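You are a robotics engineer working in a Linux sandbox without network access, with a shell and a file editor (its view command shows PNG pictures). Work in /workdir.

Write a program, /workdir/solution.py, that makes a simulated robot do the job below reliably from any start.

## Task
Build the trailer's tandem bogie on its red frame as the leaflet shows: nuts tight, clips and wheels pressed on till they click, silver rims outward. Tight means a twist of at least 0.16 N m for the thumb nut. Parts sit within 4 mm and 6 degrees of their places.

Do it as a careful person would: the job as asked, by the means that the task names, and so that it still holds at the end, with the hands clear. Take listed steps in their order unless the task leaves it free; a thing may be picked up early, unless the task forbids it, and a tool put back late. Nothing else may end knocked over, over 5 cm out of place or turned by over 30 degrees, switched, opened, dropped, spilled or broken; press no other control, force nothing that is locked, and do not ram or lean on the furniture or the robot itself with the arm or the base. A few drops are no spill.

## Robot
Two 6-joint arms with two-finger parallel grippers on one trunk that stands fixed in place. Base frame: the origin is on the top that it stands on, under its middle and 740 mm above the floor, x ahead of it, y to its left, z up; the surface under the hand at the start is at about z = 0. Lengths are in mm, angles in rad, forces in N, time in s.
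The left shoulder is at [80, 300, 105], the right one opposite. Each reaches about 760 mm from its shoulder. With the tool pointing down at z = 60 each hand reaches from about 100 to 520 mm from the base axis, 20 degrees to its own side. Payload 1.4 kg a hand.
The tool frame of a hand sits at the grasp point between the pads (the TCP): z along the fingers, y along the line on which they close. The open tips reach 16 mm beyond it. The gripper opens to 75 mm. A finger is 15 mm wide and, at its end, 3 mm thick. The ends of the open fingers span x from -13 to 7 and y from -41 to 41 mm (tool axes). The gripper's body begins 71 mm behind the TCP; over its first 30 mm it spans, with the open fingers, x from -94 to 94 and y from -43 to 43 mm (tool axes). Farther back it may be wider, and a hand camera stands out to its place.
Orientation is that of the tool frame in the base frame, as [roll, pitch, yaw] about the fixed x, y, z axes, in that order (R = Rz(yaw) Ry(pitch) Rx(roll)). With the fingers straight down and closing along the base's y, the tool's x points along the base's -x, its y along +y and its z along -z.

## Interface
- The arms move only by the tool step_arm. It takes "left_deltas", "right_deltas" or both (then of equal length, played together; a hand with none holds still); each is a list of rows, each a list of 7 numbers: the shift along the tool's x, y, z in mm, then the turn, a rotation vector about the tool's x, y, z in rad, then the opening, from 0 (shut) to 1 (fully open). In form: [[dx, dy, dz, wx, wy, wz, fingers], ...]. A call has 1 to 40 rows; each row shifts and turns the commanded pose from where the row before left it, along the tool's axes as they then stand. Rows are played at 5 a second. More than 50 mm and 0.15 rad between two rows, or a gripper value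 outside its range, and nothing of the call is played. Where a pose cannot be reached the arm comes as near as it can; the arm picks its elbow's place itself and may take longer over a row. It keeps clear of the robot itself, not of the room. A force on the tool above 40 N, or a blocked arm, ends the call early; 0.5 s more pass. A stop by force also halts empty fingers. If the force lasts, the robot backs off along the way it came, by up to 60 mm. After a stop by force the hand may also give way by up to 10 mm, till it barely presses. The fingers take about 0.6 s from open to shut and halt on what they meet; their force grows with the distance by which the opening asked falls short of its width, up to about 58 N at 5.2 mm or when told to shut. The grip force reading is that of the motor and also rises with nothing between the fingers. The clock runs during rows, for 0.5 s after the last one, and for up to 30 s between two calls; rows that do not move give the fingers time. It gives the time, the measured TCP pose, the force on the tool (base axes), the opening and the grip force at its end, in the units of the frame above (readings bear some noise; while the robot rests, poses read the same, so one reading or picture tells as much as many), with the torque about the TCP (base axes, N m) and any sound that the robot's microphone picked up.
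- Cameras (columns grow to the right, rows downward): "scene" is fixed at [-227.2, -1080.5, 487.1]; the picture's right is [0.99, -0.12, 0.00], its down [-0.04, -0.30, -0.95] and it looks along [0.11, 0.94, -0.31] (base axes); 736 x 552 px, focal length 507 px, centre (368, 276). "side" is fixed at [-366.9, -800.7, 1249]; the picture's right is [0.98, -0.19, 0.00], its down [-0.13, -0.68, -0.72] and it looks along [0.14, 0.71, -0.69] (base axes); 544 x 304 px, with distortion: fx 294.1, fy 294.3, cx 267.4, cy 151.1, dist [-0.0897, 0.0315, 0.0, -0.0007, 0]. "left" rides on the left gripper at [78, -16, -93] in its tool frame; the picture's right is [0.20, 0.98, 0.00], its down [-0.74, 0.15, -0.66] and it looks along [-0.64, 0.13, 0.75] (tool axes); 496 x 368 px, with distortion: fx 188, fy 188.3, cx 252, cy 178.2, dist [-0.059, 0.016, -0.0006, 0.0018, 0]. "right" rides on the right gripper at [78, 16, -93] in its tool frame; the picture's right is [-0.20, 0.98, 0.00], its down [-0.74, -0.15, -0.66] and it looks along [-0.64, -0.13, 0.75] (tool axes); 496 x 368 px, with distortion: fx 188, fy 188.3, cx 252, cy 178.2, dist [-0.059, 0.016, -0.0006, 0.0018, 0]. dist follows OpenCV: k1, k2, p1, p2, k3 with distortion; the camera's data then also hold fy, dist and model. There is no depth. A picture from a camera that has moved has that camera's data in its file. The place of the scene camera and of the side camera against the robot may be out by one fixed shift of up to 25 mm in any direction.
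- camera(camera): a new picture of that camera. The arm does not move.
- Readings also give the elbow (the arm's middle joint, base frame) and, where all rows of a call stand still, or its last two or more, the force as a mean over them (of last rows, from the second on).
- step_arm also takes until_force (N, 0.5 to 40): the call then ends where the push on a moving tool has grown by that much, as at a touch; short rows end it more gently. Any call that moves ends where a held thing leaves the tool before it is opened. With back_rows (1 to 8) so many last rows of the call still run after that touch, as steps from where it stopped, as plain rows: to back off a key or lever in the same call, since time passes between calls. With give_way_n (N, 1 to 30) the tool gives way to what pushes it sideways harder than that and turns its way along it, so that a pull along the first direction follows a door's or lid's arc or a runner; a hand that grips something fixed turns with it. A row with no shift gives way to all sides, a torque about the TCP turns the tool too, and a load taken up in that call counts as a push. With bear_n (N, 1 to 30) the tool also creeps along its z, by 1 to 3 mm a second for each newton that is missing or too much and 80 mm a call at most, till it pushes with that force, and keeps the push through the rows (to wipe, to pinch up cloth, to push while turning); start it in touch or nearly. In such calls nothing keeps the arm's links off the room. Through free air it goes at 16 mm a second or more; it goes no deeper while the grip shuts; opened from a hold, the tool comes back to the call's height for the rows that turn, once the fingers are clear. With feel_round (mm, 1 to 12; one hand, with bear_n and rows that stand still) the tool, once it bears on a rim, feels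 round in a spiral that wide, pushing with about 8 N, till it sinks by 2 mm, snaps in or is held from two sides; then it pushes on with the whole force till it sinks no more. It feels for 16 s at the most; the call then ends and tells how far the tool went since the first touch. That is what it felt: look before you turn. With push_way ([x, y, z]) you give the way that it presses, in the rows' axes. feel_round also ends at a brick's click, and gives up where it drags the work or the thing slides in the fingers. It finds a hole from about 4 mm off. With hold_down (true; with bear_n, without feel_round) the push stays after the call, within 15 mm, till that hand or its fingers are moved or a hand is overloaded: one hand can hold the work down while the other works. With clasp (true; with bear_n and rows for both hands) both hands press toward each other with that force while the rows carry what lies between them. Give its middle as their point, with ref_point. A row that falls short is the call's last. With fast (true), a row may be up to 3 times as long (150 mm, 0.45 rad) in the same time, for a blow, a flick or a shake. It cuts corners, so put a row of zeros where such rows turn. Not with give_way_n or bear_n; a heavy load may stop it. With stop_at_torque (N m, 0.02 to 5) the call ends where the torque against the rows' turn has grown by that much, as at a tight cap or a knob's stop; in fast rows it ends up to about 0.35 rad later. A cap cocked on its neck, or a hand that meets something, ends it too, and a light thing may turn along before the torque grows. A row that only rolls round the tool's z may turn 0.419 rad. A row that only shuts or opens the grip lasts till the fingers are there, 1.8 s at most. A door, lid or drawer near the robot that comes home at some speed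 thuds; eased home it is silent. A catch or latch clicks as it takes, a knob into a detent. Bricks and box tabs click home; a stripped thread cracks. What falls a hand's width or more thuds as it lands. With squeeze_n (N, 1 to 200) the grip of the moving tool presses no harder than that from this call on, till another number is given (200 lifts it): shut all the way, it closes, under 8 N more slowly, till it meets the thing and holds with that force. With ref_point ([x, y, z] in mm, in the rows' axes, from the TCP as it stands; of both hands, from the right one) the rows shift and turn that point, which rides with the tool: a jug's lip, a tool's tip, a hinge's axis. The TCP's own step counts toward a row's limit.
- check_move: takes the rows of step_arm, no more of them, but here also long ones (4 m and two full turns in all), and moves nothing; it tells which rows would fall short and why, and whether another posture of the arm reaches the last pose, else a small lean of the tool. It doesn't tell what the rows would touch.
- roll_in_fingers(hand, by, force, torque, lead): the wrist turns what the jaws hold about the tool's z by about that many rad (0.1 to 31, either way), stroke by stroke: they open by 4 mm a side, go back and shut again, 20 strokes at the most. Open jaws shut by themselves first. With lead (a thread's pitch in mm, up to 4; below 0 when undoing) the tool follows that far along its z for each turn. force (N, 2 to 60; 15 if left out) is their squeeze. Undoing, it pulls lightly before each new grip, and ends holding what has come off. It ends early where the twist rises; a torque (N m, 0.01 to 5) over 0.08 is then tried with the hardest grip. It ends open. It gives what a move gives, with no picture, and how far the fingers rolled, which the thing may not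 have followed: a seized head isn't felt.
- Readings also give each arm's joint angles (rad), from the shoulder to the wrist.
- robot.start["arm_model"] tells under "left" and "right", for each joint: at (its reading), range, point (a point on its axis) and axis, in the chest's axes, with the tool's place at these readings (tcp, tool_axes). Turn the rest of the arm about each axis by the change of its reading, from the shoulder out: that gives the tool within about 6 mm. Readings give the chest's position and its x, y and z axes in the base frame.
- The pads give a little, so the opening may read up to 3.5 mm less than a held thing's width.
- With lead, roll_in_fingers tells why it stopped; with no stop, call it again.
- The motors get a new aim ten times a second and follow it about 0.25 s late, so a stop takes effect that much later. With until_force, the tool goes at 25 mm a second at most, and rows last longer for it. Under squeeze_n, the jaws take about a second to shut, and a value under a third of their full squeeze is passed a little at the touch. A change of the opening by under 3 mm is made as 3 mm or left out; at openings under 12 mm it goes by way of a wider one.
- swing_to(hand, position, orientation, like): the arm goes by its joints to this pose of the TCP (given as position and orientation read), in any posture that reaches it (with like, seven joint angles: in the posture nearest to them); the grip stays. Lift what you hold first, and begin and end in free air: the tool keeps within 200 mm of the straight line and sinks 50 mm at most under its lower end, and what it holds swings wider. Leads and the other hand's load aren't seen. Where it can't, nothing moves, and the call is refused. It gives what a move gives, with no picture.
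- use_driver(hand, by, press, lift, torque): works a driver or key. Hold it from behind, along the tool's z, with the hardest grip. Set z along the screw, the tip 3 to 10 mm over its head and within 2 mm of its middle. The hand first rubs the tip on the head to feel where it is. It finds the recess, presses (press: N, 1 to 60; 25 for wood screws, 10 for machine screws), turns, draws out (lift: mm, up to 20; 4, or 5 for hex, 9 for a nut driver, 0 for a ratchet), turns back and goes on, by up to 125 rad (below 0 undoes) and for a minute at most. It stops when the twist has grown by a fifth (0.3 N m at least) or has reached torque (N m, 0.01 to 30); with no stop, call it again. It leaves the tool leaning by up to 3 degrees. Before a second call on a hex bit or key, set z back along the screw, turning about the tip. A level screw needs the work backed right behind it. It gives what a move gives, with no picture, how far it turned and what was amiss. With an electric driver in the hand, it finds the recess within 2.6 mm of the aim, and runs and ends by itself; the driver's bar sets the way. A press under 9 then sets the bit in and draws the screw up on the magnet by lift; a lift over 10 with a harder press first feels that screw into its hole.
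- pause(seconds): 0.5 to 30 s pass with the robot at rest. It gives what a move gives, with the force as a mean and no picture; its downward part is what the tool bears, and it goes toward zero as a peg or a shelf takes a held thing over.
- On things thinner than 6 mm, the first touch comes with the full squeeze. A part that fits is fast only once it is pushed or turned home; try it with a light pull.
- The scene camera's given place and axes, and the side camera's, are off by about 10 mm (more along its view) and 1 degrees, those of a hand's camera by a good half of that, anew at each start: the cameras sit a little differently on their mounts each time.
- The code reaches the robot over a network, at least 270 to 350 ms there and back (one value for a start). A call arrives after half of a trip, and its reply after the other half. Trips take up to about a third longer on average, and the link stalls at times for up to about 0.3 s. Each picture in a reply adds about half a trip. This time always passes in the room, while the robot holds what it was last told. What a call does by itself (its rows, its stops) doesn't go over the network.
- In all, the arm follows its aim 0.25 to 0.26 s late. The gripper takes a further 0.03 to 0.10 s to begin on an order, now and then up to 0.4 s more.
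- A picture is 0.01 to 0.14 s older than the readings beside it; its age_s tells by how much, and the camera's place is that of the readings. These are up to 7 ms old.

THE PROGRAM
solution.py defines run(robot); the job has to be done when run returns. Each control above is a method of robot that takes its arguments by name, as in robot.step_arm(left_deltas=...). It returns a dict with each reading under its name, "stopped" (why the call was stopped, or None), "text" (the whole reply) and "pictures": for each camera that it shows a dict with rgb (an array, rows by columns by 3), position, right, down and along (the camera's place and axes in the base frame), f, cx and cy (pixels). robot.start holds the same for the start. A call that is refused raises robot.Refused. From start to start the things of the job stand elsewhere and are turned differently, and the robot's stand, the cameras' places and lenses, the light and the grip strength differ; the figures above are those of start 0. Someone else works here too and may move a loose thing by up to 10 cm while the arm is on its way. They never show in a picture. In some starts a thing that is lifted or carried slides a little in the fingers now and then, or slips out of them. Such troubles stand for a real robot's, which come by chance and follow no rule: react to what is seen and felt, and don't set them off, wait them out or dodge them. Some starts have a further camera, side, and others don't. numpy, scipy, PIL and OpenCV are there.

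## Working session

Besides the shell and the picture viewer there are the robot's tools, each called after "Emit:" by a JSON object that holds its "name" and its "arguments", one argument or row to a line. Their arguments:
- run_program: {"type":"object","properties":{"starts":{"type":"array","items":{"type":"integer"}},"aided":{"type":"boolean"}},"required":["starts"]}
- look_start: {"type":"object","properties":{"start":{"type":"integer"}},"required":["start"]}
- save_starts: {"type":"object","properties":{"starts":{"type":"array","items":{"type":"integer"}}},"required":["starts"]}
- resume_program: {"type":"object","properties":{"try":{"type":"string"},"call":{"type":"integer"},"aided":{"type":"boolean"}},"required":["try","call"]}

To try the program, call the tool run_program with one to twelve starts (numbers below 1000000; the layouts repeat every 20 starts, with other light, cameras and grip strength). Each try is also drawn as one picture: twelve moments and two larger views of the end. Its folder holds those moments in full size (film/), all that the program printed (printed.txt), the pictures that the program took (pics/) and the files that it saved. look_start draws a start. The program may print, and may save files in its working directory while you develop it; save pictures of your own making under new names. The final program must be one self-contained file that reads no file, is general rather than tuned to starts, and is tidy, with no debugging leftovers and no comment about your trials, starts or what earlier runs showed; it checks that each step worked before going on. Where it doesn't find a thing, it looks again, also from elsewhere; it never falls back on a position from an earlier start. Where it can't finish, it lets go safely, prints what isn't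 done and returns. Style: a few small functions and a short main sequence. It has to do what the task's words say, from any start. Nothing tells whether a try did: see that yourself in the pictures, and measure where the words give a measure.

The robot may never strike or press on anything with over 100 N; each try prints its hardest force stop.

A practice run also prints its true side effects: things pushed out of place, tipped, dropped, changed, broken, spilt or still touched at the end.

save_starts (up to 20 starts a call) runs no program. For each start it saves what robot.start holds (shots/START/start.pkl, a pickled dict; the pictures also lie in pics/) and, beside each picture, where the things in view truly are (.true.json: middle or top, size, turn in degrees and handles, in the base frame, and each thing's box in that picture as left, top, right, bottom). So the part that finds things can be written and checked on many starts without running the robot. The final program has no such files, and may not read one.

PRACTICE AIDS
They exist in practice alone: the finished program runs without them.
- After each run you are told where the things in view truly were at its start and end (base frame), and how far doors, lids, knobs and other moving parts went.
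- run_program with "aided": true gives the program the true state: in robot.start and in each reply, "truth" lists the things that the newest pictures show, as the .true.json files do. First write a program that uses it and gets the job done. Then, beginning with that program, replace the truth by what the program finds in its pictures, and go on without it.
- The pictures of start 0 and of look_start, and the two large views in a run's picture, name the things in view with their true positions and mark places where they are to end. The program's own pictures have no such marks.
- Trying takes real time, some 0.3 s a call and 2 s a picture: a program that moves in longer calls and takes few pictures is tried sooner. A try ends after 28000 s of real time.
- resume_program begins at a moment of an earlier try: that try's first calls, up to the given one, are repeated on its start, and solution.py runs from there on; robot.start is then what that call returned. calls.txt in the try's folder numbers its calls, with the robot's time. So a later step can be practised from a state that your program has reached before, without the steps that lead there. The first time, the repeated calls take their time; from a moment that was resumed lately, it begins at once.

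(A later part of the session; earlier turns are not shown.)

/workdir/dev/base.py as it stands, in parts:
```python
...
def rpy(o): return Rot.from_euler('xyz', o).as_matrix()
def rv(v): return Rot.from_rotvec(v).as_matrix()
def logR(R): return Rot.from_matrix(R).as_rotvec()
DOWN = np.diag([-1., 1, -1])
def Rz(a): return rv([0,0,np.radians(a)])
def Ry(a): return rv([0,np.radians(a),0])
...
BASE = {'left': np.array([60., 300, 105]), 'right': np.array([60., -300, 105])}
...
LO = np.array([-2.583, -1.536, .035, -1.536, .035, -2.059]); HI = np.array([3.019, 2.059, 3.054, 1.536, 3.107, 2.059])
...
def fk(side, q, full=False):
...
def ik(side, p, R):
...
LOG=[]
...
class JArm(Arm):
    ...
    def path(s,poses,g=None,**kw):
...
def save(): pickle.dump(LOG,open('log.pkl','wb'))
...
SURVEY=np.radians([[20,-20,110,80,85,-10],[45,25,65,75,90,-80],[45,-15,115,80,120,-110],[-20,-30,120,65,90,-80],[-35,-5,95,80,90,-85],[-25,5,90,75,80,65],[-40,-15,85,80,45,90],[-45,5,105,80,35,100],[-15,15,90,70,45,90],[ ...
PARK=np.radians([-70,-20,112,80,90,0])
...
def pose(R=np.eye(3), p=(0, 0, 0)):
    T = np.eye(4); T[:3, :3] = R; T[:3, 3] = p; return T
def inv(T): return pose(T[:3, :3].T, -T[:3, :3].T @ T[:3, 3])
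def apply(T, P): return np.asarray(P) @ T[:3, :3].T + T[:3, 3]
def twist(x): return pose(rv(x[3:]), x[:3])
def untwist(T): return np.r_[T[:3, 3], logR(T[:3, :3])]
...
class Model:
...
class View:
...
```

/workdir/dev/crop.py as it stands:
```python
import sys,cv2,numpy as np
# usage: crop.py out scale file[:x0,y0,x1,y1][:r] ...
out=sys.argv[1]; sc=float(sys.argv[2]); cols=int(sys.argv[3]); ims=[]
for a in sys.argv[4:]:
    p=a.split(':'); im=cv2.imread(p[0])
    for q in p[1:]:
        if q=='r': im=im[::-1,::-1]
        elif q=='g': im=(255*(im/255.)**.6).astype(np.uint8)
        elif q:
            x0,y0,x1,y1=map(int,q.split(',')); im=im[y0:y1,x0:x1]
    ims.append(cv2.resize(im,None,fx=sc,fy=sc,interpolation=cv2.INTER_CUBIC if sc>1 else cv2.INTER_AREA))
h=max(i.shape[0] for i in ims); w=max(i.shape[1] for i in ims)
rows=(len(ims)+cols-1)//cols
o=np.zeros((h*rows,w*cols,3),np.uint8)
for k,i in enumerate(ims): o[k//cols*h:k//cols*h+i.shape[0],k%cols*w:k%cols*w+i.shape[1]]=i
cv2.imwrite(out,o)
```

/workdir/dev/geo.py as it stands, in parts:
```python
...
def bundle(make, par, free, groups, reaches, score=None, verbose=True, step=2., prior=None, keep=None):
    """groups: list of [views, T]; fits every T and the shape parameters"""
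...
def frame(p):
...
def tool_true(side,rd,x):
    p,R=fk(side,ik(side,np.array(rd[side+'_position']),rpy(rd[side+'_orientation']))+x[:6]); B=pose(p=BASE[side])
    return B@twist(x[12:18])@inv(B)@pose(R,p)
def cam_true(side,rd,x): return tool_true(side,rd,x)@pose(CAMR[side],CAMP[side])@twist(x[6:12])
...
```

View /workdir/dev/v.png

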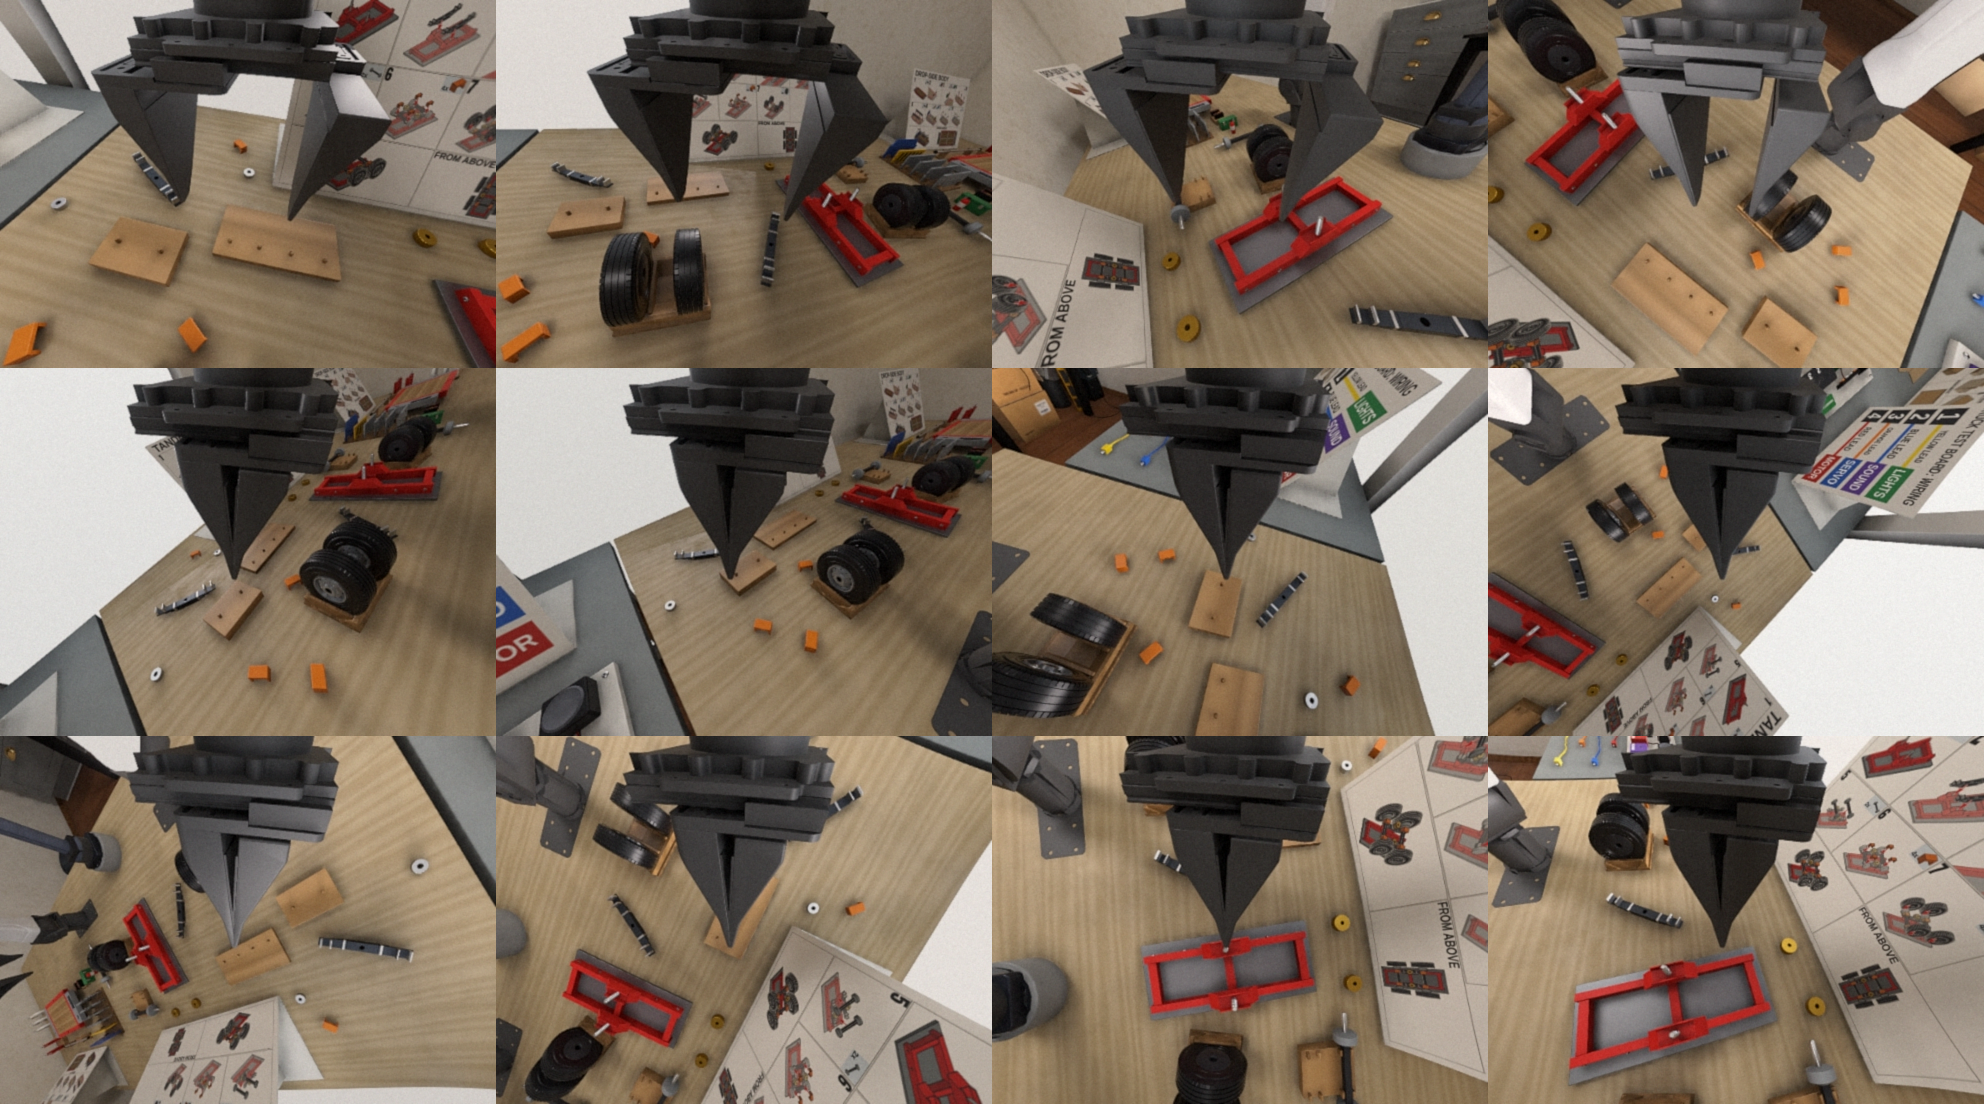

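```bash
cd /workdir/dev; python - <<'E'
import pickle, numpy as np, json,glob
np.set_printoptions(precision=3,suppress=True,linewidth=200)
print(pickle.load(open('X0.pkl','rb')))
print(pickle.load(open('fin.pkl','rb')))
d=pickle.load(open('fr0.pkl','rb')); print(type(d), d[0] if isinstance(d,(tuple,list)) else d.keys())
L=pickle.load(open('../runs/007_start0/log.pkl','rb'))
for t in L[-1][1]: print({k:v for k,v in t.items() if k!='box'})
E
cat layouts.py
```

```text
{'right': array([ 0.005,  0.01 ,  0.007, -0.012,  0.03 ,  0.086,  9.605, -0.335, -1.507,  0.008, -0.001, -0.005, -3.236, -1.796, -2.061,  0.003, -0.017,  0.001]), 'left': array([-0.004,  0.007,  0.007,  0.018, -0.042, -0.015, -3.886, -0.746, -4.448, -0.008, -0.017, -0.01 ,  8.239,  4.39 , -0.271,  0.011, -0.017,  0.   ])}
{'f0': np.float64(7.043543440144159), 'b0': np.float64(-4.385380687818), 'i0': np.float64(-0.0039762673507438935), 'o0': np.float64(2.8039292115592502), 'z1': np.float64(-10.92709094040883), 'f1': np.float64(7.147247390032526), 'b1': np.float64(-28.51049578561188), 'i1': np.float64(0.7925856705283384), 'o1': np.float64(7.493642452273858), 'z2': -56, 'f2': np.float64(6.987671880517772), 'b2': np.float64(-67.9254949564176), 'i2': np.float64(3.7462841989774818), 'o2': np.float64(26.481265773754515), 'arg': 22.4}
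<class 'tuple'> {'pl': np.float64(0.43904909170868667), 'x': np.float64(34.08730121021238), 'rw': np.float64(4.798051019260679), 'rl': np.float64(115.1134846057949), 'rh': np.float64(17.993397809594374), 'sw': np.float64(10.11076610638618), 'sb': np.float64(33.88833730704187), 'st': np.float64(20.006772436333215), 'sh': np.float64(32.215068629687714), 'sr': np.float64(2.944431420248584), 'top': np.float64(61.41265849848144), 'cw': np.float64(8.042581265535551), 'ch': np.float64(38.506013371380675), 'cy': np.float64(105.46806167206931), 'cr': np.float64(5.857023500073254), 'crh': np.float64(15.7868682759891)}
{'name': 'bogie frame', 'centre': [296.0, -6.0, 35.0], 'size': [110.0, 250.0, 70.0], 'yaw': -89.0, 'tilt': 0, 'foot_top_z': [0.0, 70.0]}
{'name': 'leaf spring', 'centre': [484.0, 436.0, 11.0], 'size': [14.0, 128.0, 22.0], 'yaw': 146.0, 'tilt': 0, 'foot_top_z': [0.0, 23.0]}
{'name': 'clamp washer', 'centre': [536.0, 302.0, 4.0], 'size': [18.0, 18.0, 8.0], 'yaw': 71.0, 'tilt': 0, 'foot_top_z': [0.0, 8.0]}
{'name': 'leaf spring', 'centre': [263.0, 142.0, 11.0], 'size': [14.0, 128.0, 22.0], 'yaw': 58.0, 'tilt': 0, 'foot_top_z': [0.0, 23.0]}
{'name': 'clamp washer', 'centre': [412.0, 546.0, 4.0], 'size': [18.0, 18.0, 8.0], 'yaw': 48.0, 'tilt': 0, 'foot_top_z': [0.0, 8.0]}
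{'name': 'axle', 'centre': [236.0, -311.0, 16.0], 'size': [120.0, 32.0, 32.0], 'yaw': -2.0, 'tilt': 0, 'foot_top_z': [0.0, 32.0]}
{'name': 'axle', 'centre': [444.0, -175.0, 23.0], 'size': [120.0, 32.0, 32.0], 'yaw': -95.0, 'tilt': 0, 'foot_top_z': [7.0, 39.0]}
{'name': 'thumb nut', 'centre': [477.0, 40.0, 6.0], 'size': [25.0, 25.0, 11.0], 'yaw': -29.0, 'tilt': 0, 'foot_top_z': [0.0, 11.0]}
{'name': 'thumb nut', 'centre': [482.0, -54.0, 6.0], 'size': [25.0, 25.0, 11.0], 'yaw': 23.0, 'tilt': 0, 'foot_top_z': [0.0, 11.0]}
{'name': 'trailer wheel', 'centre': [243.0, 324.0, 50.0], 'size': [86.0, 86.0, 26.0], 'yaw': -96.0, 'tilt': 90, 'foot_top_z': [7.0, 93.0]}
{'name': 'trailer wheel', 'centre': [259.0, -117.0, 50.0], 'size': [86.0, 86.0, 26.0], 'yaw': -105.0, 'tilt': 90, 'foot_top_z': [7.0, 93.0]}
{'name': 'trailer wheel', 'centre': [237.0, 267.0, 50.0], 'size': [86.0, 86.0, 26.0], 'yaw': -96.0, 'tilt': 90, 'foot_top_z': [7.0, 93.0]}
{'name': 'trailer wheel', 'centre': [244.0, -173.0, 50.0], 'size': [86.0, 86.0, 26.0], 'yaw': -105.0, 'tilt': 90, 'foot_top_z': [7.0, 93.0]}
{'name': 'axle clip', 'centre': [316.0, 315.0, 7.0], 'size': [14.0, 24.0, 15.0], 'yaw': -34.0, 'tilt': 0, 'foot_top_z': [0.0, 15.0]}
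{'name': 'axle clip', 'centre': [223.0, 420.0, 7.0], 'size': [14.0, 24.0, 15.0], 'yaw': -148.0, 'tilt': 0, 'foot_top_z': [0.0, 15.0]}
{'name': 'axle clip', 'centre': [598.0, 330.0, 7.0], 'size': [14.0, 24.0, 15.0], 'yaw': 138.0, 'tilt': 0, 'foot_top_z': [0.0, 15.0]}
{'name': 'axle clip', 'centre': [281.0, 453.0, 7.0], 'size': [14.0, 24.0, 15.0], 'yaw': -55.0, 'tilt': 0, 'foot_top_z': [0.0, 15.0]}
{'name': 'wheel cradle', 'centre': [240.0, 295.0, 11.0], 'size': [100.0, 80.0, 22.0], 'yaw': -96.0, 'tilt': 0, 'foot_top_z': [0.0, 22.0]}
{'name': 'model toolbox', 'centre': [235.0, -438.0, 16.0], 'size': [29.0, 57.0, 31.0], 'yaw': -90.0, 'tilt': 0, 'foot_top_z': [0.0, 31.0]}
{'name': 'tail lamp', 'centre': [242.0, -500.0, 20.0], 'size': [13.0, 34.0, 27.0], 'yaw': -90.0, 'tilt': 0, 'foot_top_z': [7.0, 34.0]}
{'name': 'tail lamp', 'centre': [242.0, -540.0, 20.0], 'size': [13.0, 34.0, 27.0], 'yaw': -90.0, 'tilt': 0, 'foot_top_z': [7.0, 34.0]}
{'name': 'model fire extinguisher', 'centre': [240.0, -385.0, 22.0], 'size': [14.0, 14.0, 43.0], 'yaw': -90.0, 'tilt': 0, 'foot_top_z': [0.0, 43.0]}
{'name': 'wheel cradle', 'centre': [251.0, -145.0, 11.0], 'size': [100.0, 80.0, 22.0], 'yaw': -105.0, 'tilt': 0, 'foot_top_z': [0.0, 22.0]}
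{'name': 'axle rest', 'centre': [420.0, -173.0, 13.0], 'size': [70.0, 80.0, 26.0], 'yaw': -95.0, 'tilt': 0, 'foot_top_z': [0.0, 26.0]}
{'name': 'side panel', 'centre': [313.0, -472.0, 31.0], 'size': [151.0, 6.0, 46.0], 'yaw': -90.0, 'tilt': 0, 'foot_top_z': [8.0, 54.0]}
{'name': 'side panel', 'centre': [379.0, -472.0, 31.0], 'size': [151.0, 6.0, 46.0], 'yaw': -90.0, 'tilt': 0, 'foot_top_z': [8.0, 54.0]}
{'name': 'side panel', 'centre': [346.0, -472.0, 31.0], 'size': [151.0, 6.0, 46.0], 'yaw': -90.0, 'tilt': 0, 'foot_top_z': [8.0, 54.0]}
{'name': 'side panel', 'centre': [412.0, -472.0, 31.0], 'size': [151.0, 6.0, 46.0], 'yaw': -90.0, 'tilt': 0, 'foot_top_z': [8.0, 54.0]}
{'name': 'blue plug', 'centre': [140.0, 672.0, 6.0], 'size': [12.0, 12.0, 40.0], 'yaw': -90.0, 'tilt': 90, 'foot_top_z': [0.0, 12.0]}
{'name': 'yellow plug', 'centre': [50.0, 672.0, 6.0], 'size': [12.0, 12.0, 40.0], 'yaw': -90.0, 'tilt': 90, 'foot_top_z': [0.0, 12.0]}
{'name': 'spring rest', 'centre': [380.0, 400.0, 12.0], 'size': [90.0, 60.0, 24.0], 'yaw': -90.0, 'tilt': 0, 'foot_top_z': [0.0, 24.0]}
{'name': 'headboard', 'centre': [478.0, -472.0, 42.0], 'size': [151.0, 6.0, 68.0], 'yaw': -90.0, 'tilt': 0, 'foot_top_z': [8.0, 76.0]}
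import json,glob,cv2,numpy as np,pickle
ims=[]
for s in range(20):
    th={}
    for f in glob.glob(f'shots/{s}/pics/*.true.json'):
        for t in json.load(open(f))['things']:
            th[(t['name'],tuple(t['centre']))]=t
    im=np.full((330,480,3),255,np.uint8)
    P=lambda x,y:(int(240-y/3),int(300-x/3))
    col={'bogie frame':(0,0,255),'leaf spring':(0,0,0),'clamp washer':(150,150,150),'axle':(255,0,0),'thumb nut':(0,200,200),'trailer wheel':(0,128,0),'axle clip':(0,128,255)}
    cnt={}
    for (n,c),t in th.items():
        cnt[n]=cnt.get(n,0)+1
        a=np.radians(t['yaw']);sx,sy=t['size'][:2]
        if n=='trailer wheel': sx,sy=(26,86) if t['tilt']>45 else (86,86)
        pts=[P(c[0]+np.cos(a)*u*sx/2-np.sin(a)*v*sy/2,c[1]+np.sin(a)*u*sx/2+np.cos(a)*v*sy/2) for u,v in[(1,1),(1,-1),(-1,-1),(-1,1)]]
        cv2.polylines(im,[np.array(pts)],True,col.get(n,(255,0,255)),2)
    for y in(300,-300): cv2.circle(im,P(60,y),8,(0,0,0),1)
    for x in range(0,800,200): cv2.line(im,P(x,700),P(x,-700),(220,220,220),1)
    cv2.putText(im,str(s),(5,20),0,.7,(0,0,0),2)
    cv2.rectangle(im,(0,0),(479,329),(0,0,0),1)
    ims.append(im)
    d=pickle.load(open(f'shots/{s}/start.pkl','rb'))
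    fr=[t for t in th.values() if t['name']=='bogie frame']
    print(s,[cnt.get(k,0) for k in col],[(f["centre"],f["yaw"]) for f in fr]) if s>17 else 0
cv2.imwrite('dev/lay.png',np.vstack([np.hstack(ims[i*4:i*4+4]) for i in range(5)]))
```

View /workdir/dev/lay.png

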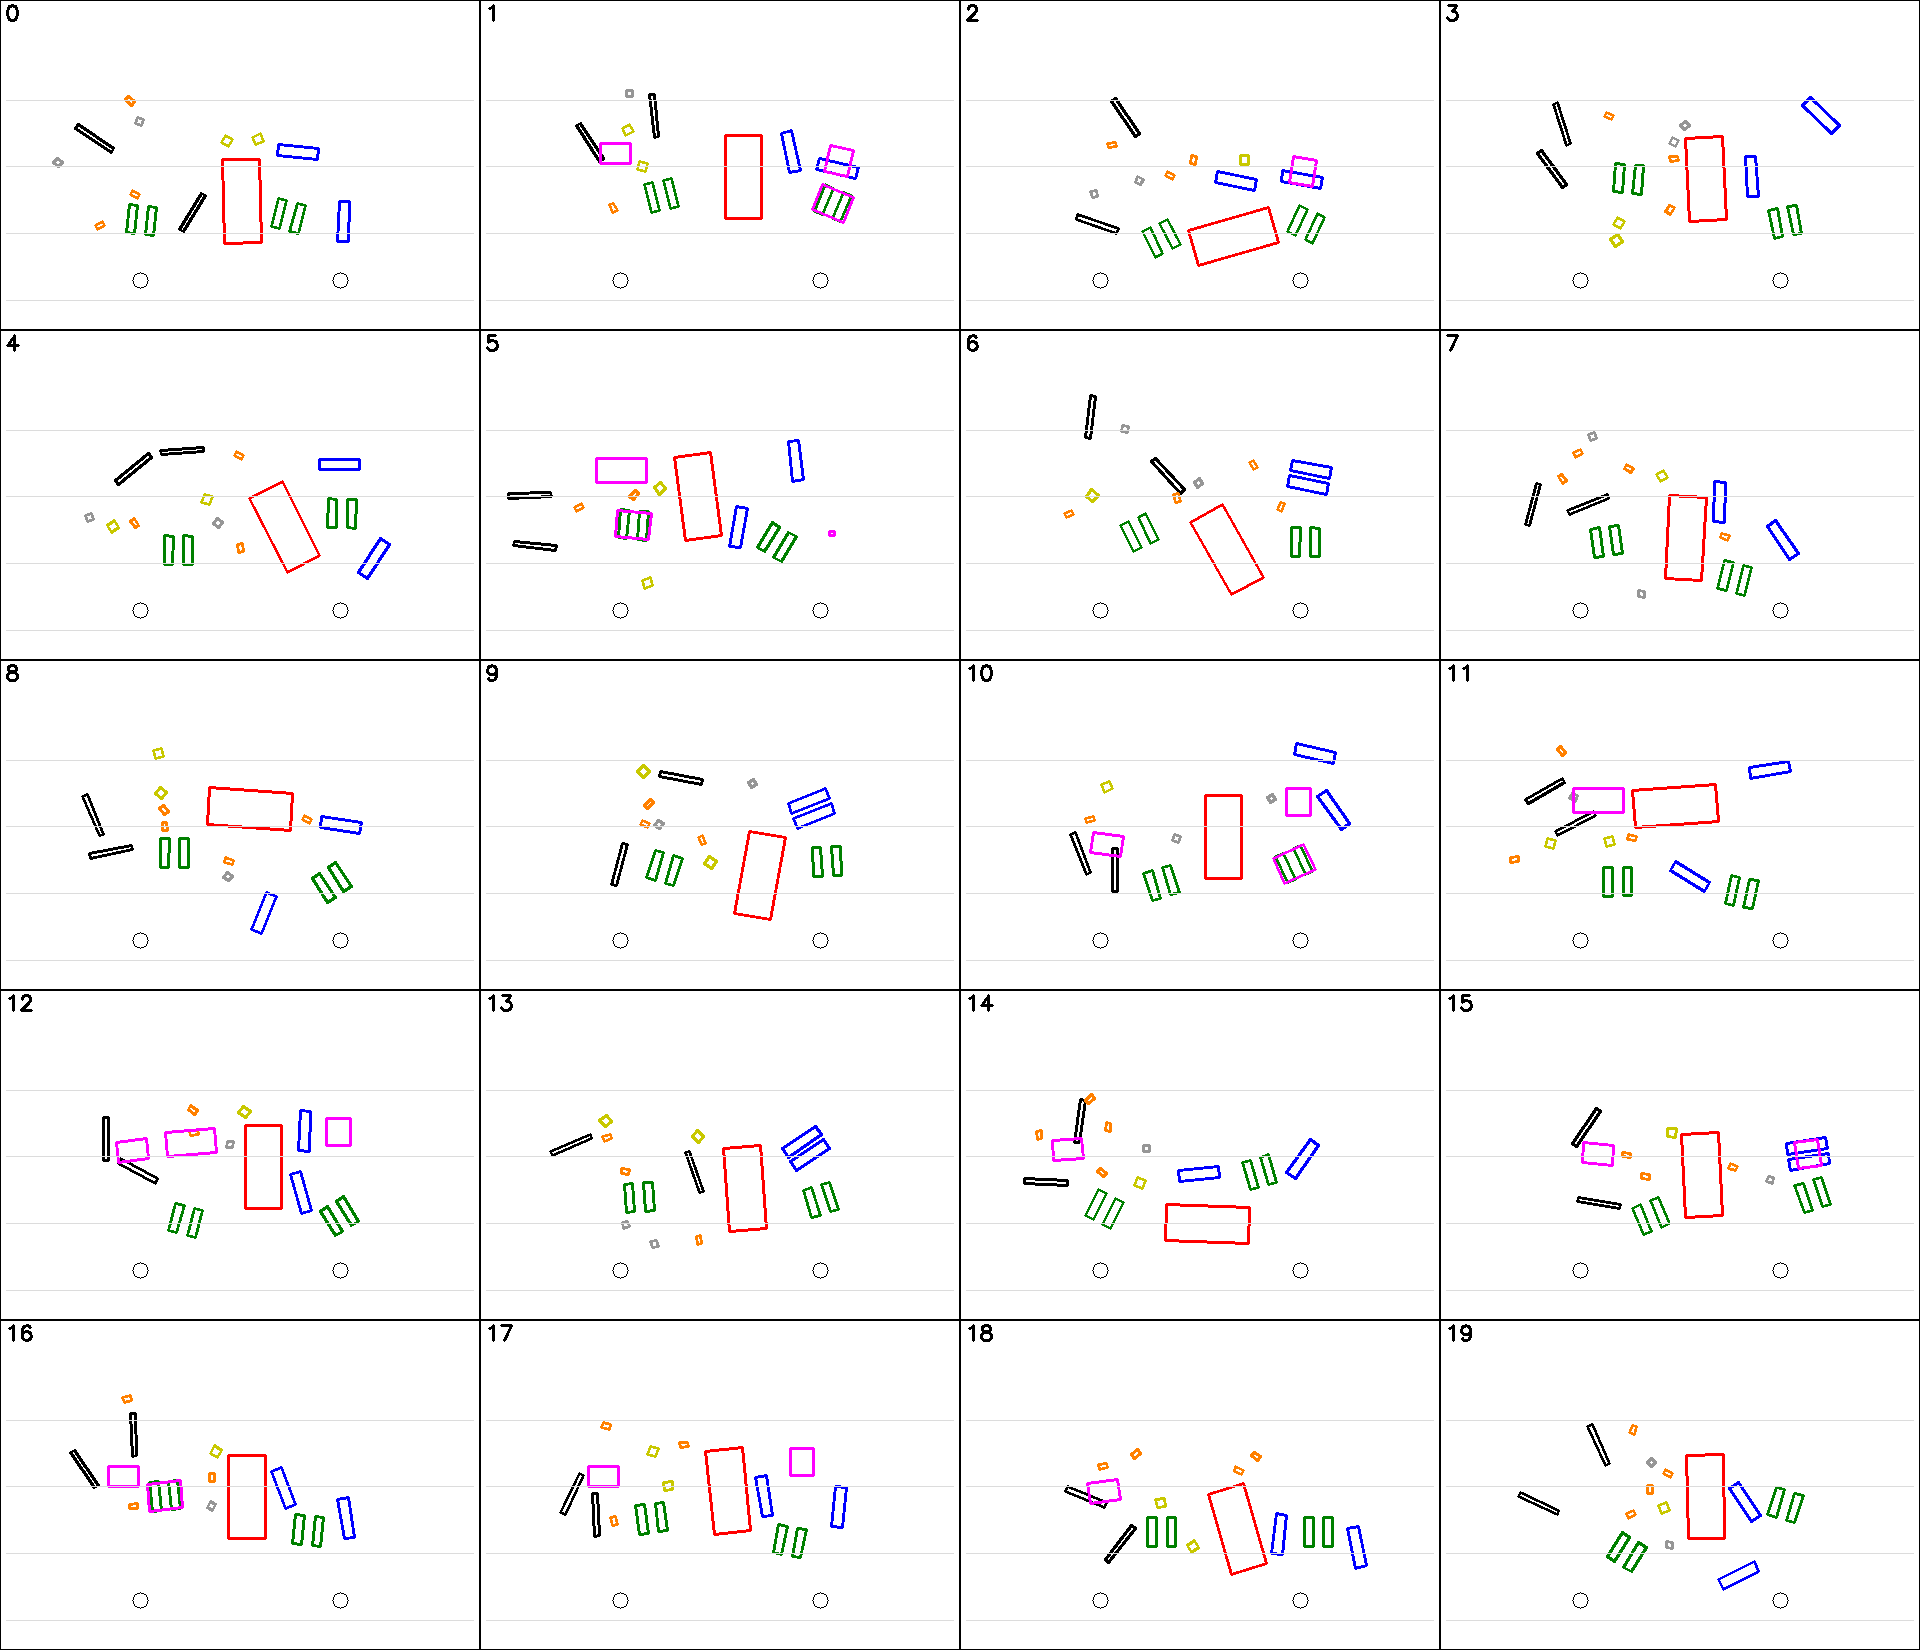

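```bash
cd /workdir/dev; cat > hx.py <<'E'
import sys; sys.path.insert(0,'/workdir/dev')
from geo import *
X0=pickle.load(open('/workdir/dev/X0.pkl','rb'))
FRP=dict(pl=8,x=34,rw=4.9,rl=115,rh=25.8,sw=10,sb=34,st=20,sh=40,sr=3,top=69.2,cw=8,ch=46.2,cy=105.5,cr=5.9,crh=23.5)
FRAME=Model(frame(FRP))
FT0=pose(Rz(-89),(296,-6,0))
class Bot:
    def __init__(s,robot): s.r=robot; s.last=robot.start; s.truth={}; s.L=Hand(s,'left'); s.R=Hand(s,'right'); s.note(robot.start)
    def note(s,r):
        s.seen=r.get('truth',[])
    def tell(s,*names):
        for t in s.seen:
            if any(n in t['name'] for n in names): print('   T',t['name'],t['centre'],t['yaw'],t['tilt'],{k:v for k,v in t.items() if k not in('name','centre','yaw','tilt','size','box','foot_top_z')})
class Hand:
    def __init__(s,b,side): s.b,s.side,s.x=b,side,X0[side]; s.g=min(1,s.get('opening')/75); s.g=0 if s.get('gripper_force')>5 else s.g
    def get(s,k): return s.b.last[s.side+'_'+k]
    def read(s): return pose(rpy(s.get('orientation')),s.get('position'))
    def q(s): T=s.read(); return ik(s.side,T[:3,3],T[:3,:3])
    def T(s): return tool_true(s.side,s.b.last,s.x)
    def qof(s,T):
        B=pose(p=BASE[s.side]); A=B@inv(twist(s.x[12:18]))@inv(B)@T; q=ik(s.side,A[:3,3],A[:3,:3])
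        return None if q is None else q-s.x[:6]
    def marg(s,T):
        q=s.qof(T); return -9 if q is None else min((q-LO).min(),(HI-q).min())
    def P(s,q): p,R=fk(s.side,q); return pose(R,p)
    def rows(s,Ps,g,mm=45,rad=.14):
        A=s.read(); rows=[]
        for B in Ps:
            w=logR(A[:3,:3].T@B[:3,:3]); d=B[:3,3]-A[:3,3]; n=int(max(1,np.ceil(np.linalg.norm(d)/mm),np.ceil(np.linalg.norm(w)/rad))); R=A[:3,:3]
            for k in range(n): rows.append([float(v) for v in [*(R.T@d/n),*(w/n),g]]); R=R@rv(w/n)
            A=B
        return rows
    def send(s,rows,tag='',**kw):
        for k in range(0,len(rows),40):
            s.b.last=s.b.r.step_arm(**{s.side+'_deltas':rows[k:k+40]},**kw)
            if s.b.last['stopped']: break
        s.log(tag,rows,kw); return s.b.last
    def log(s,tag='',rows=None,kw=None):
        r=s.b.last; LOG.append(('move',s.side,rows,kw,{k:v for k,v in r.items() if k not in('pictures','truth')}))
        ex=[l for l in r['text'].split('\n') if l and not l.startswith(('left_','right_','t:','chest'))]
        if tag or ex or r['stopped']: print(tag,s.side[0],'t',r['t'],'p',s.T()[:3,3],'F',s.get('force'),'M',s.get('wrist_torque'),'o',s.get('opening'),s.get('gripper_force'),'|',r['stopped'],ex)
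    def line(s,T,g=None,mm=45,tag='',**kw):
        s.g=s.g if g is None else g
        return s.send(s.rows([s.P(s.qof(T))],s.g,mm),tag,**kw)
    def jgo(s,q1,g=None):
        s.g=s.g if g is None else g; q0=s.q(); n=int(np.ceil(np.abs(q1-q0).max()/.09))+1
        return s.send(s.rows([s.P(q0+(q1-q0)*t) for t in np.linspace(0,1,n+1)[1:]],s.g))
    def err(s,T): A=s.T(); return A[:3,3]-T[:3,3],np.degrees(logR(A[:3,:3]@T[:3,:3].T))
    def settle(s,T,tol=.5,n=6):
        for k in range(n):
            e,w=s.err(T)
            if np.abs(e).max()<tol and np.abs(w).max()<tol: break
            s.line(T)
        print('  settle',k,*s.err(T))
    def goto(s,T,g=None,tol=1.,n=3):
        assert s.marg(T)>.03,(s.side,T,s.qof(T))
        s.jgo(s.qof(T),g); s.settle(T,tol,n)
    def creep(s,T,step=4,tag='',**kw):
        A=s.T(); n=int(np.ceil(np.linalg.norm(T[:3,3]-A[:3,3])/step)); 
        d=T[:3,3]-A[:3,3]; u=np.eye(3)[np.abs(d).argmax()]*np.sign(d[np.abs(d).argmax()]) if 'axis' not in kw else kw.pop('axis'); L=d@u
        for k in range(1,n+1):
            B=pose(p=-u*L*(1-k/n))@T; r=s.line(B,**kw)
            if tag: print('   ',tag,*s.err(B),s.get('force'))
            if r['stopped']: return True
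    def grip(s,g,tag='grip',**kw): s.g=g; return s.send([[0,0,0,0,0,0,g]],tag,**kw)
    def look(s,tag=''):
        r=s.b.r.camera(camera=s.side); s.b.note(r); pic=r['pictures'][s.side]
        LOG.append(('pic',s.side,tag,pic,{k:v for k,v in s.b.last.items() if k not in('pictures','text','truth')}))
        return View(pic,cam_true(s.side,s.b.last,s.x))
def down(p,yaw,tilt=0): return pose(Rz(yaw)@DOWN@Ry(tilt),p)
def up(T,h): return pose(p=(0,0,h))@T
def fitframe(v,T=FT0):
    G=[[[v],T]]; bundle(frame,dict(FRP),[],G,[6,4,2,2],redscore,False); return G[0][1]
E
python - <<'E'
from hx import *
class R: start=pickle.load(open('../shots/0/start.pkl','rb'))
b=Bot(R)
for name,p,yaws in (('spring',(263,142,18),[148,-32]),('studL',apply(FT0,(34,0,90)),[1,181]),('studR',apply(FT0,(-34,0,90)),[1,181]),('spring2',(484,436,18),[56,236])):
  for H in (b.L,b.R):
    for y in yaws: print(name,H.side,p,y,[round(H.marg(down(p,y,t)),2) for t in (-30,-15,0,15,30)])
print(down((0,0,0),0,20))
E
```

```text
spring left (263, 142, 18) 148 [np.float64(-0.98), np.float64(-0.95), np.float64(-0.91), np.float64(-0.87), np.float64(-0.84)]
spring left (263, 142, 18) -32 [np.float64(0.51), np.float64(0.76), np.float64(0.66), np.float64(0.4), np.float64(0.14)]
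spring right (263, 142, 18) 148 [np.float64(0.22), np.float64(0.2), np.float64(0.13), np.float64(-0.02), -9]
spring right (263, 142, 18) -32 [np.float64(-0.07), np.float64(0.1), np.float64(0.19), np.float64(0.24), np.float64(0.23)]
studL left [296.59 -39.99  90.  ] 1 [np.float64(0.56), np.float64(0.36), np.float64(0.14), np.float64(-0.14), -9]
studL left [296.59 -39.99  90.  ] 181 [np.float64(-0.29), np.float64(-0.09), np.float64(0.02), np.float64(0.11), np.float64(0.18)]
studL right [296.59 -39.99  90.  ] 1 [np.float64(0.69), np.float64(0.47), np.float64(0.24), np.float64(-0.01), np.float64(-0.3)]
studL right [296.59 -39.99  90.  ] 181 [np.float64(-0.52), np.float64(-0.38), np.float64(-0.27), np.float64(-0.17), np.float64(-0.1)]
studR left [295.41  27.99  90.  ] 1 [np.float64(0.68), np.float64(0.48), np.float64(0.27), np.float64(0.04), np.float64(-0.22)]
studR left [295.41  27.99  90.  ] 181 [np.float64(-0.35), np.float64(-0.2), np.float64(-0.07), np.float64(0.03), np.float64(0.11)]
studR right [295.41  27.99  90.  ] 1 [np.float64(0.58), np.float64(0.36), np.float64(0.11), np.float64(-0.19), -9]
studR right [295.41  27.99  90.  ] 181 [np.float64(-0.41), np.float64(-0.27), np.float64(-0.16), np.float64(-0.07), np.float64(-0.01)]
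spring2 left (484, 436, 18) 56 [np.float64(0.99), np.float64(0.66), np.float64(0.3), -9, -9]
spring2 left (484, 436, 18) 236 [np.float64(-0.52), np.float64(-0.42), np.float64(-0.33), np.float64(-0.27), np.float64(-0.25)]
spring2 right (484, 436, 18) 56 [-9, -9, -9, -9, -9]
spring2 right (484, 436, 18) 236 [-9, -9, -9, -9, -9]
[[-0.94  0.   -0.34  0.  ]
 [ 0.    1.    0.    0.  ]
 [ 0.34  0.   -0.94  0.  ]
 [ 0.    0.    0.    1.  ]]
```

```bash
cd /workdir; cat > solution.py <<'E'
import sys; sys.path.insert(0,'/workdir/dev')
from hx import *
def run(robot):
    b=Bot(robot); L,R=b.L,b.R
    R.jgo(SURVEY[0]); R.jgo(PARK)
    G=down((263,142,19),-32,-10)
    L.goto(up(G,60),.5); v=L.look('pre'); L.creep(G,15); L.settle(G); L.look('at'); L.grip(0); L.look('held'); b.tell('spring')
    L.line(up(G,90),tag='lift'); L.look('lifted'); b.tell('spring')
    S=down(apply(FT0,(-34,0,40+19)),1,-10)
    L.goto(up(S,36),tol=.4,n=6); v=L.look('hover'); b.tell('spring','frame'); F=fitframe(v); print('frame',untwist(inv(FT0)@F)*[1,1,1,57,57,57])
    L.creep(up(S,3),3,tag='down',until_force=12); L.look('in'); b.tell('spring','frame')
    L.grip(.3); L.look('open'); b.tell('spring','frame')
    L.line(up(S,60)); L.look('after'); b.tell('spring','frame')
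    save()
E
```

```text
(no output)
```

Emit:
{"name": "run_program", "arguments": {
  "starts": [0],
  "aided": true
}}

```text
start 0: the program ran to its end; ended at 49 s after 40 calls; force stops 0; side effects: none; picture: runs/008_start0/film.png
truly, at the start (base frame, mm): bogie frame middle [296.0, -6.0, 35.0], turned -89.0 degrees; leaf spring middle [484.0, 436.0, 11.0], turned 146.0 degrees; clamp washer middle [536.0, 302.0, 4.0], turned 71.0 degrees; leaf spring middle [263.0, 142.0, 11.0], turned 58.0 degrees; clamp washer middle [412.0, 546.0, 4.0], turned 48.0 degrees; axle middle [236.0, -311.0, 16.0], turned -2.0 degrees; axle middle [444.0, -175.0, 23.0], turned -95.0 degrees; thumb nut middle [477.0, 40.0, 6.0], turned -29.0 degrees; thumb nut middle [482.0, -54.0, 6.0], turned 23.0 degrees; trailer wheel middle [243.0, 324.0, 50.0], turned -96.0 degrees; trailer wheel middle [259.0, -117.0, 50.0], turned -105.0 degrees; trailer wheel middle [237.0, 267.0, 50.0], turned -96.0 degrees; trailer wheel middle [244.0, -173.0, 50.0], turned -105.0 degrees; axle clip middle [316.0, 315.0, 7.0], turned -34.0 degrees; axle clip middle [223.0, 420.0, 7.0], turned -148.0 degrees; axle clip middle [598.0, 330.0, 7.0], turned 138.0 degrees
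truly, at the end (base frame, mm): bogie frame middle [296.0, -6.0, 35.0], turned -89.0 degrees; leaf spring middle [484.0, 436.0, 11.0], turned 146.0 degrees; clamp washer middle [536.0, 302.0, 4.0], turned 71.0 degrees; leaf spring middle [295.0, 28.0, 51.0], turned 91.0 degrees; clamp washer middle [412.0, 546.0, 4.0], turned 48.0 degrees; axle middle [236.0, -311.0, 16.0], turned -2.0 degrees; axle middle [444.0, -175.0, 23.0], turned -95.0 degrees; thumb nut middle [477.0, 40.0, 6.0], turned -29.0 degrees; thumb nut middle [482.0, -54.0, 6.0], turned 23.0 degrees; trailer wheel middle [243.0, 324.0, 50.0], turned -96.0 degrees; trailer wheel middle [259.0, -117.0, 50.0], turned -105.0 degrees; trailer wheel middle [237.0, 267.0, 50.0], turned -96.0 degrees; trailer wheel middle [244.0, -173.0, 50.0], turned -105.0 degrees; axle clip middle [316.0, 315.0, 7.0], turned -34.0 degrees; axle clip middle [223.0, 420.0, 7.0], turned -148.0 degrees; axle clip middle [598.0, 330.0, 7.0], turned 138.0 degrees
13.2 57.7 | None ["left joints allow a turn about the tool's z of: [3.142, -1.047]"]
    down [ 0.6  -0.38  1.17] [-0.08 -0.21  0.08] [0.2, -0.6, 0.5]
 l t 38.1 p [295.24  27.42  78.93] F [0.6, -0.4, 0.1] M [0.02, 0.01, -0.04] o 13.2 57.7 | None ["left joints allow a turn about the tool's z of: [3.142, -1.047]"]
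    down [-0.16 -0.58  0.24] [-0.07 -0.27 -0.04] [0.6, -0.4, 0.1]
 l t 39.1 p [295.16  28.05  76.87] F [0.3, 0.1, -0.3] M [0.04, 0.0, 0.01] o 13.2 57.4 | None ["left joints allow a turn about the tool's z of: [3.142, -1.047]"]
    down [-0.25  0.05  0.96] [-0.08 -0.1   0.08] [0.3, 0.1, -0.3]
 l t 40.1 p [295.89  27.34  72.96] F [0.4, 0.3, 0.4] M [0.01, 0.05, 0.01] o 13.2 58.3 | None ["left joints allow a turn about the tool's z of: [3.142, -1.047]"]
    down [ 0.49 -0.66 -0.17] [-0.02 -0.15  0.09] [0.4, 0.3, 0.4]
 l t 41.2 p [295.72  27.99  70.11] F [0.7, -0.8, 0.0] M [0.05, 0.03, 0.06] o 13.2 57.9 | None ["left joints allow a turn about the tool's z of: [2.967, -1.047]"]
    down [ 0.31 -0.01 -0.24] [ 0.19  0.09 -0.14] [0.7, -0.8, 0.0]
 l t 42.3 p [295.14  28.34  67.05] F [0.5, -1.9, 0.1] M [0.05, 0.01, 0.0] o 13.2 57.8 | None ["left joints allow a turn about the tool's z of: [3.142, -1.047]"]
    down [-0.27  0.34 -0.52] [-0.05  0.31 -0.01] [0.5, -1.9, 0.1]
 l t 43.3 p [294.96  27.9   64.52] F [0.0, 0.0, 0.2] M [0.04, 0.02, 0.0] o 13.2 57.3 | None ["left joints allow a turn about the tool's z of: [3.142, -1.047]"]
    down [-0.45 -0.09 -0.26] [-0.15  0.19 -0.09] [0.0, 0.0, 0.2]
 l t 44.4 p [295.17  28.02  63.42] F [0.6, -0.6, 1.4] M [0.0, 0.0, 0.0] o 13.2 58.4 | None ["left joints allow a turn about the tool's z of: [3.142, -1.047]"]
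    down [-0.24  0.03  1.42] [-0.15  0.19 -0.09] [0.6, -0.6, 1.4]
   T bogie frame [296.0, -6.0, 35.0] -89.0 0 {}
   T leaf spring [484.0, 436.0, 11.0] 146.0 0 {}
   T leaf spring [294.0, 28.0, 57.0] 91.0 1 {}
grip l t 46.2 p [295.48  26.45  63.17] F [0.3, -1.9, 2.0] M [0.08, 0.04, -0.02] o 23.1 0.0 | None ["left joints allow a turn about the tool's z of: [3.142, -1.047]"]
   T bogie frame [296.0, -6.0, 35.0] -89.0 0 {}
   T leaf spring [484.0, 436.0, 11.0] 146.0 0 {}
   T leaf spring [295.0, 28.0, 51.0] 91.0 0 {}
 l t 48.0 p [292.91  30.54 107.58] F [-0.4, 0.2, -1.6] M [-0.05, -0.04, 0.01] o 23.1 0.0 | None ["left joints allow a turn about the tool's z of: [3.142, -1.047]"]
   T bogie frame [296.0, -6.0, 35.0] -89.0 0 {}
   T leaf spring [484.0, 436.0, 11.0] 146.0 0 {}
   T leaf spring [295.0, 28.0, 51.0] 91.0 0 {}
```

```bash
cd /workdir; sed -i "s/if l and not l.startswith(('left_','right_','t:','chest'))/if l and not l.startswith(('left_','right_','t:','chest')) and 'joints allow' not in l/" dev/hx.py; sed -e 's/| None \[.*//' runs/008_start0/printed.txt | grep -v '^ l t' | head -30; ls runs/008_start0/pics/*.png; cat runs/008_start0/calls.txt | tail -5; python dev/crop.py dev/v.png 2.4 4 $(for f in $(ls runs/008_start0/pics/*left.png | tail -8); do echo $f:r:140,130,340,330:g; done)
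```

```text
 r t 2.8 p [ 220.75 -235.92  166.52] F [3.7, 0.2, 3.1] M [-0.08, 0.06, -0.09] o 75.0 0.0 
 r t 7.5 p [ 116.05 -460.4   155.01] F [0.7, 0.2, 0.4] M [0.05, 0.0, 0.02] o 75.0 0.0 
  settle 0 [ 0.66 -0.77  0.47] [0.03 0.59 0.1 ]
  settle 5 [-0.06  0.02 -0.78] [ 0.05  0.06 -0.15]
grip l t 24.7 p [264.13 141.79  19.2 ] F [-1.5, 1.1, 0.3] M [0.01, -0.03, 0.0] o 13.2 58.6 
   T leaf spring [262.0, 141.0, 12.0] 58.0 0 {}
lift l t 26.5 p [261.68 143.13 109.3 ] F [-1.1, 0.4, -3.3] M [-0.04, -0.02, 0.0] o 13.2 57.7 
   T leaf spring [484.0, 436.0, 11.0] 146.0 0 {}
   T leaf spring [259.0, 143.0, 101.0] 58.0 1 {}
  settle 1 [ 0.2  -0.37  0.39] [-0.09  0.07  0.09]
   T bogie frame [296.0, -6.0, 35.0] -89.0 0 {}
   T leaf spring [484.0, 436.0, 11.0] 146.0 0 {}
   T leaf spring [296.0, 28.0, 88.0] 92.0 1 {}
frame [-0.21 -0.71  0.11  0.02  0.1  -0.07]
    down [ 0.91 -1.37  2.76] [-0.31  0.01  0.15] [0.0, -0.2, 0.0]
    down [-0.35 -0.33 -0.44] [-0.03  0.08  0.04] [0.7, -0.5, 0.9]
    down [-0.52  0.78 -1.88] [ 0.32 -0.2  -0.01] [1.4, -0.7, 0.6]
    down [-0.42  0.78  0.72] [ 0.31 -0.08  0.05] [-0.7, 0.3, -0.2]
    down [ 0.6  -0.38  1.17] [-0.08 -0.21  0.08] [0.2, -0.6, 0.5]
    down [-0.16 -0.58  0.24] [-0.07 -0.27 -0.04] [0.6, -0.4, 0.1]
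    down [-0.25  0.05  0.96] [-0.08 -0.1   0.08] [0.3, 0.1, -0.3]
    down [ 0.49 -0.66 -0.17] [-0.02 -0.15  0.09] [0.4, 0.3, 0.4]
    down [ 0.31 -0.01 -0.24] [ 0.19  0.09 -0.14] [0.7, -0.8, 0.0]
    down [-0.27  0.34 -0.52] [-0.05  0.31 -0.01] [0.5, -1.9, 0.1]
    down [-0.45 -0.09 -0.26] [-0.15  0.19 -0.09] [0.0, 0.0, 0.2]
    down [-0.24  0.03  1.42] [-0.15  0.19 -0.09] [0.6, -0.6, 1.4]
   T bogie frame [296.0, -6.0, 35.0] -89.0 0 {}
   T leaf spring [484.0, 436.0, 11.0] 146.0 0 {}
   T leaf spring [294.0, 28.0, 57.0] 91.0 1 {}
grip l t 46.2 p [295.48  26.45  63.17] F [0.3, -1.9, 2.0] M [0.08, 0.04, -0.02] o 23.1 0.0 
runs/008_start0/pics/000_left.png
runs/008_start0/pics/000_right.png
runs/008_start0/pics/000_scene.png
runs/008_start0/pics/000_side.png
runs/008_start0/pics/005_left.png
runs/008_start0/pics/019_left.png
runs/008_start0/pics/022_left.png
runs/008_start0/pics/024_left.png
runs/008_start0/pics/028_left.png
runs/008_start0/pics/043_left.png
runs/008_start0/pics/046_left.png
runs/008_start0/pics/048_left.png
36 44.8 s camera
37 46.2 s step_arm
38 46.5 s camera
39 48.0 s step_arm
40 48.3 s camera
```

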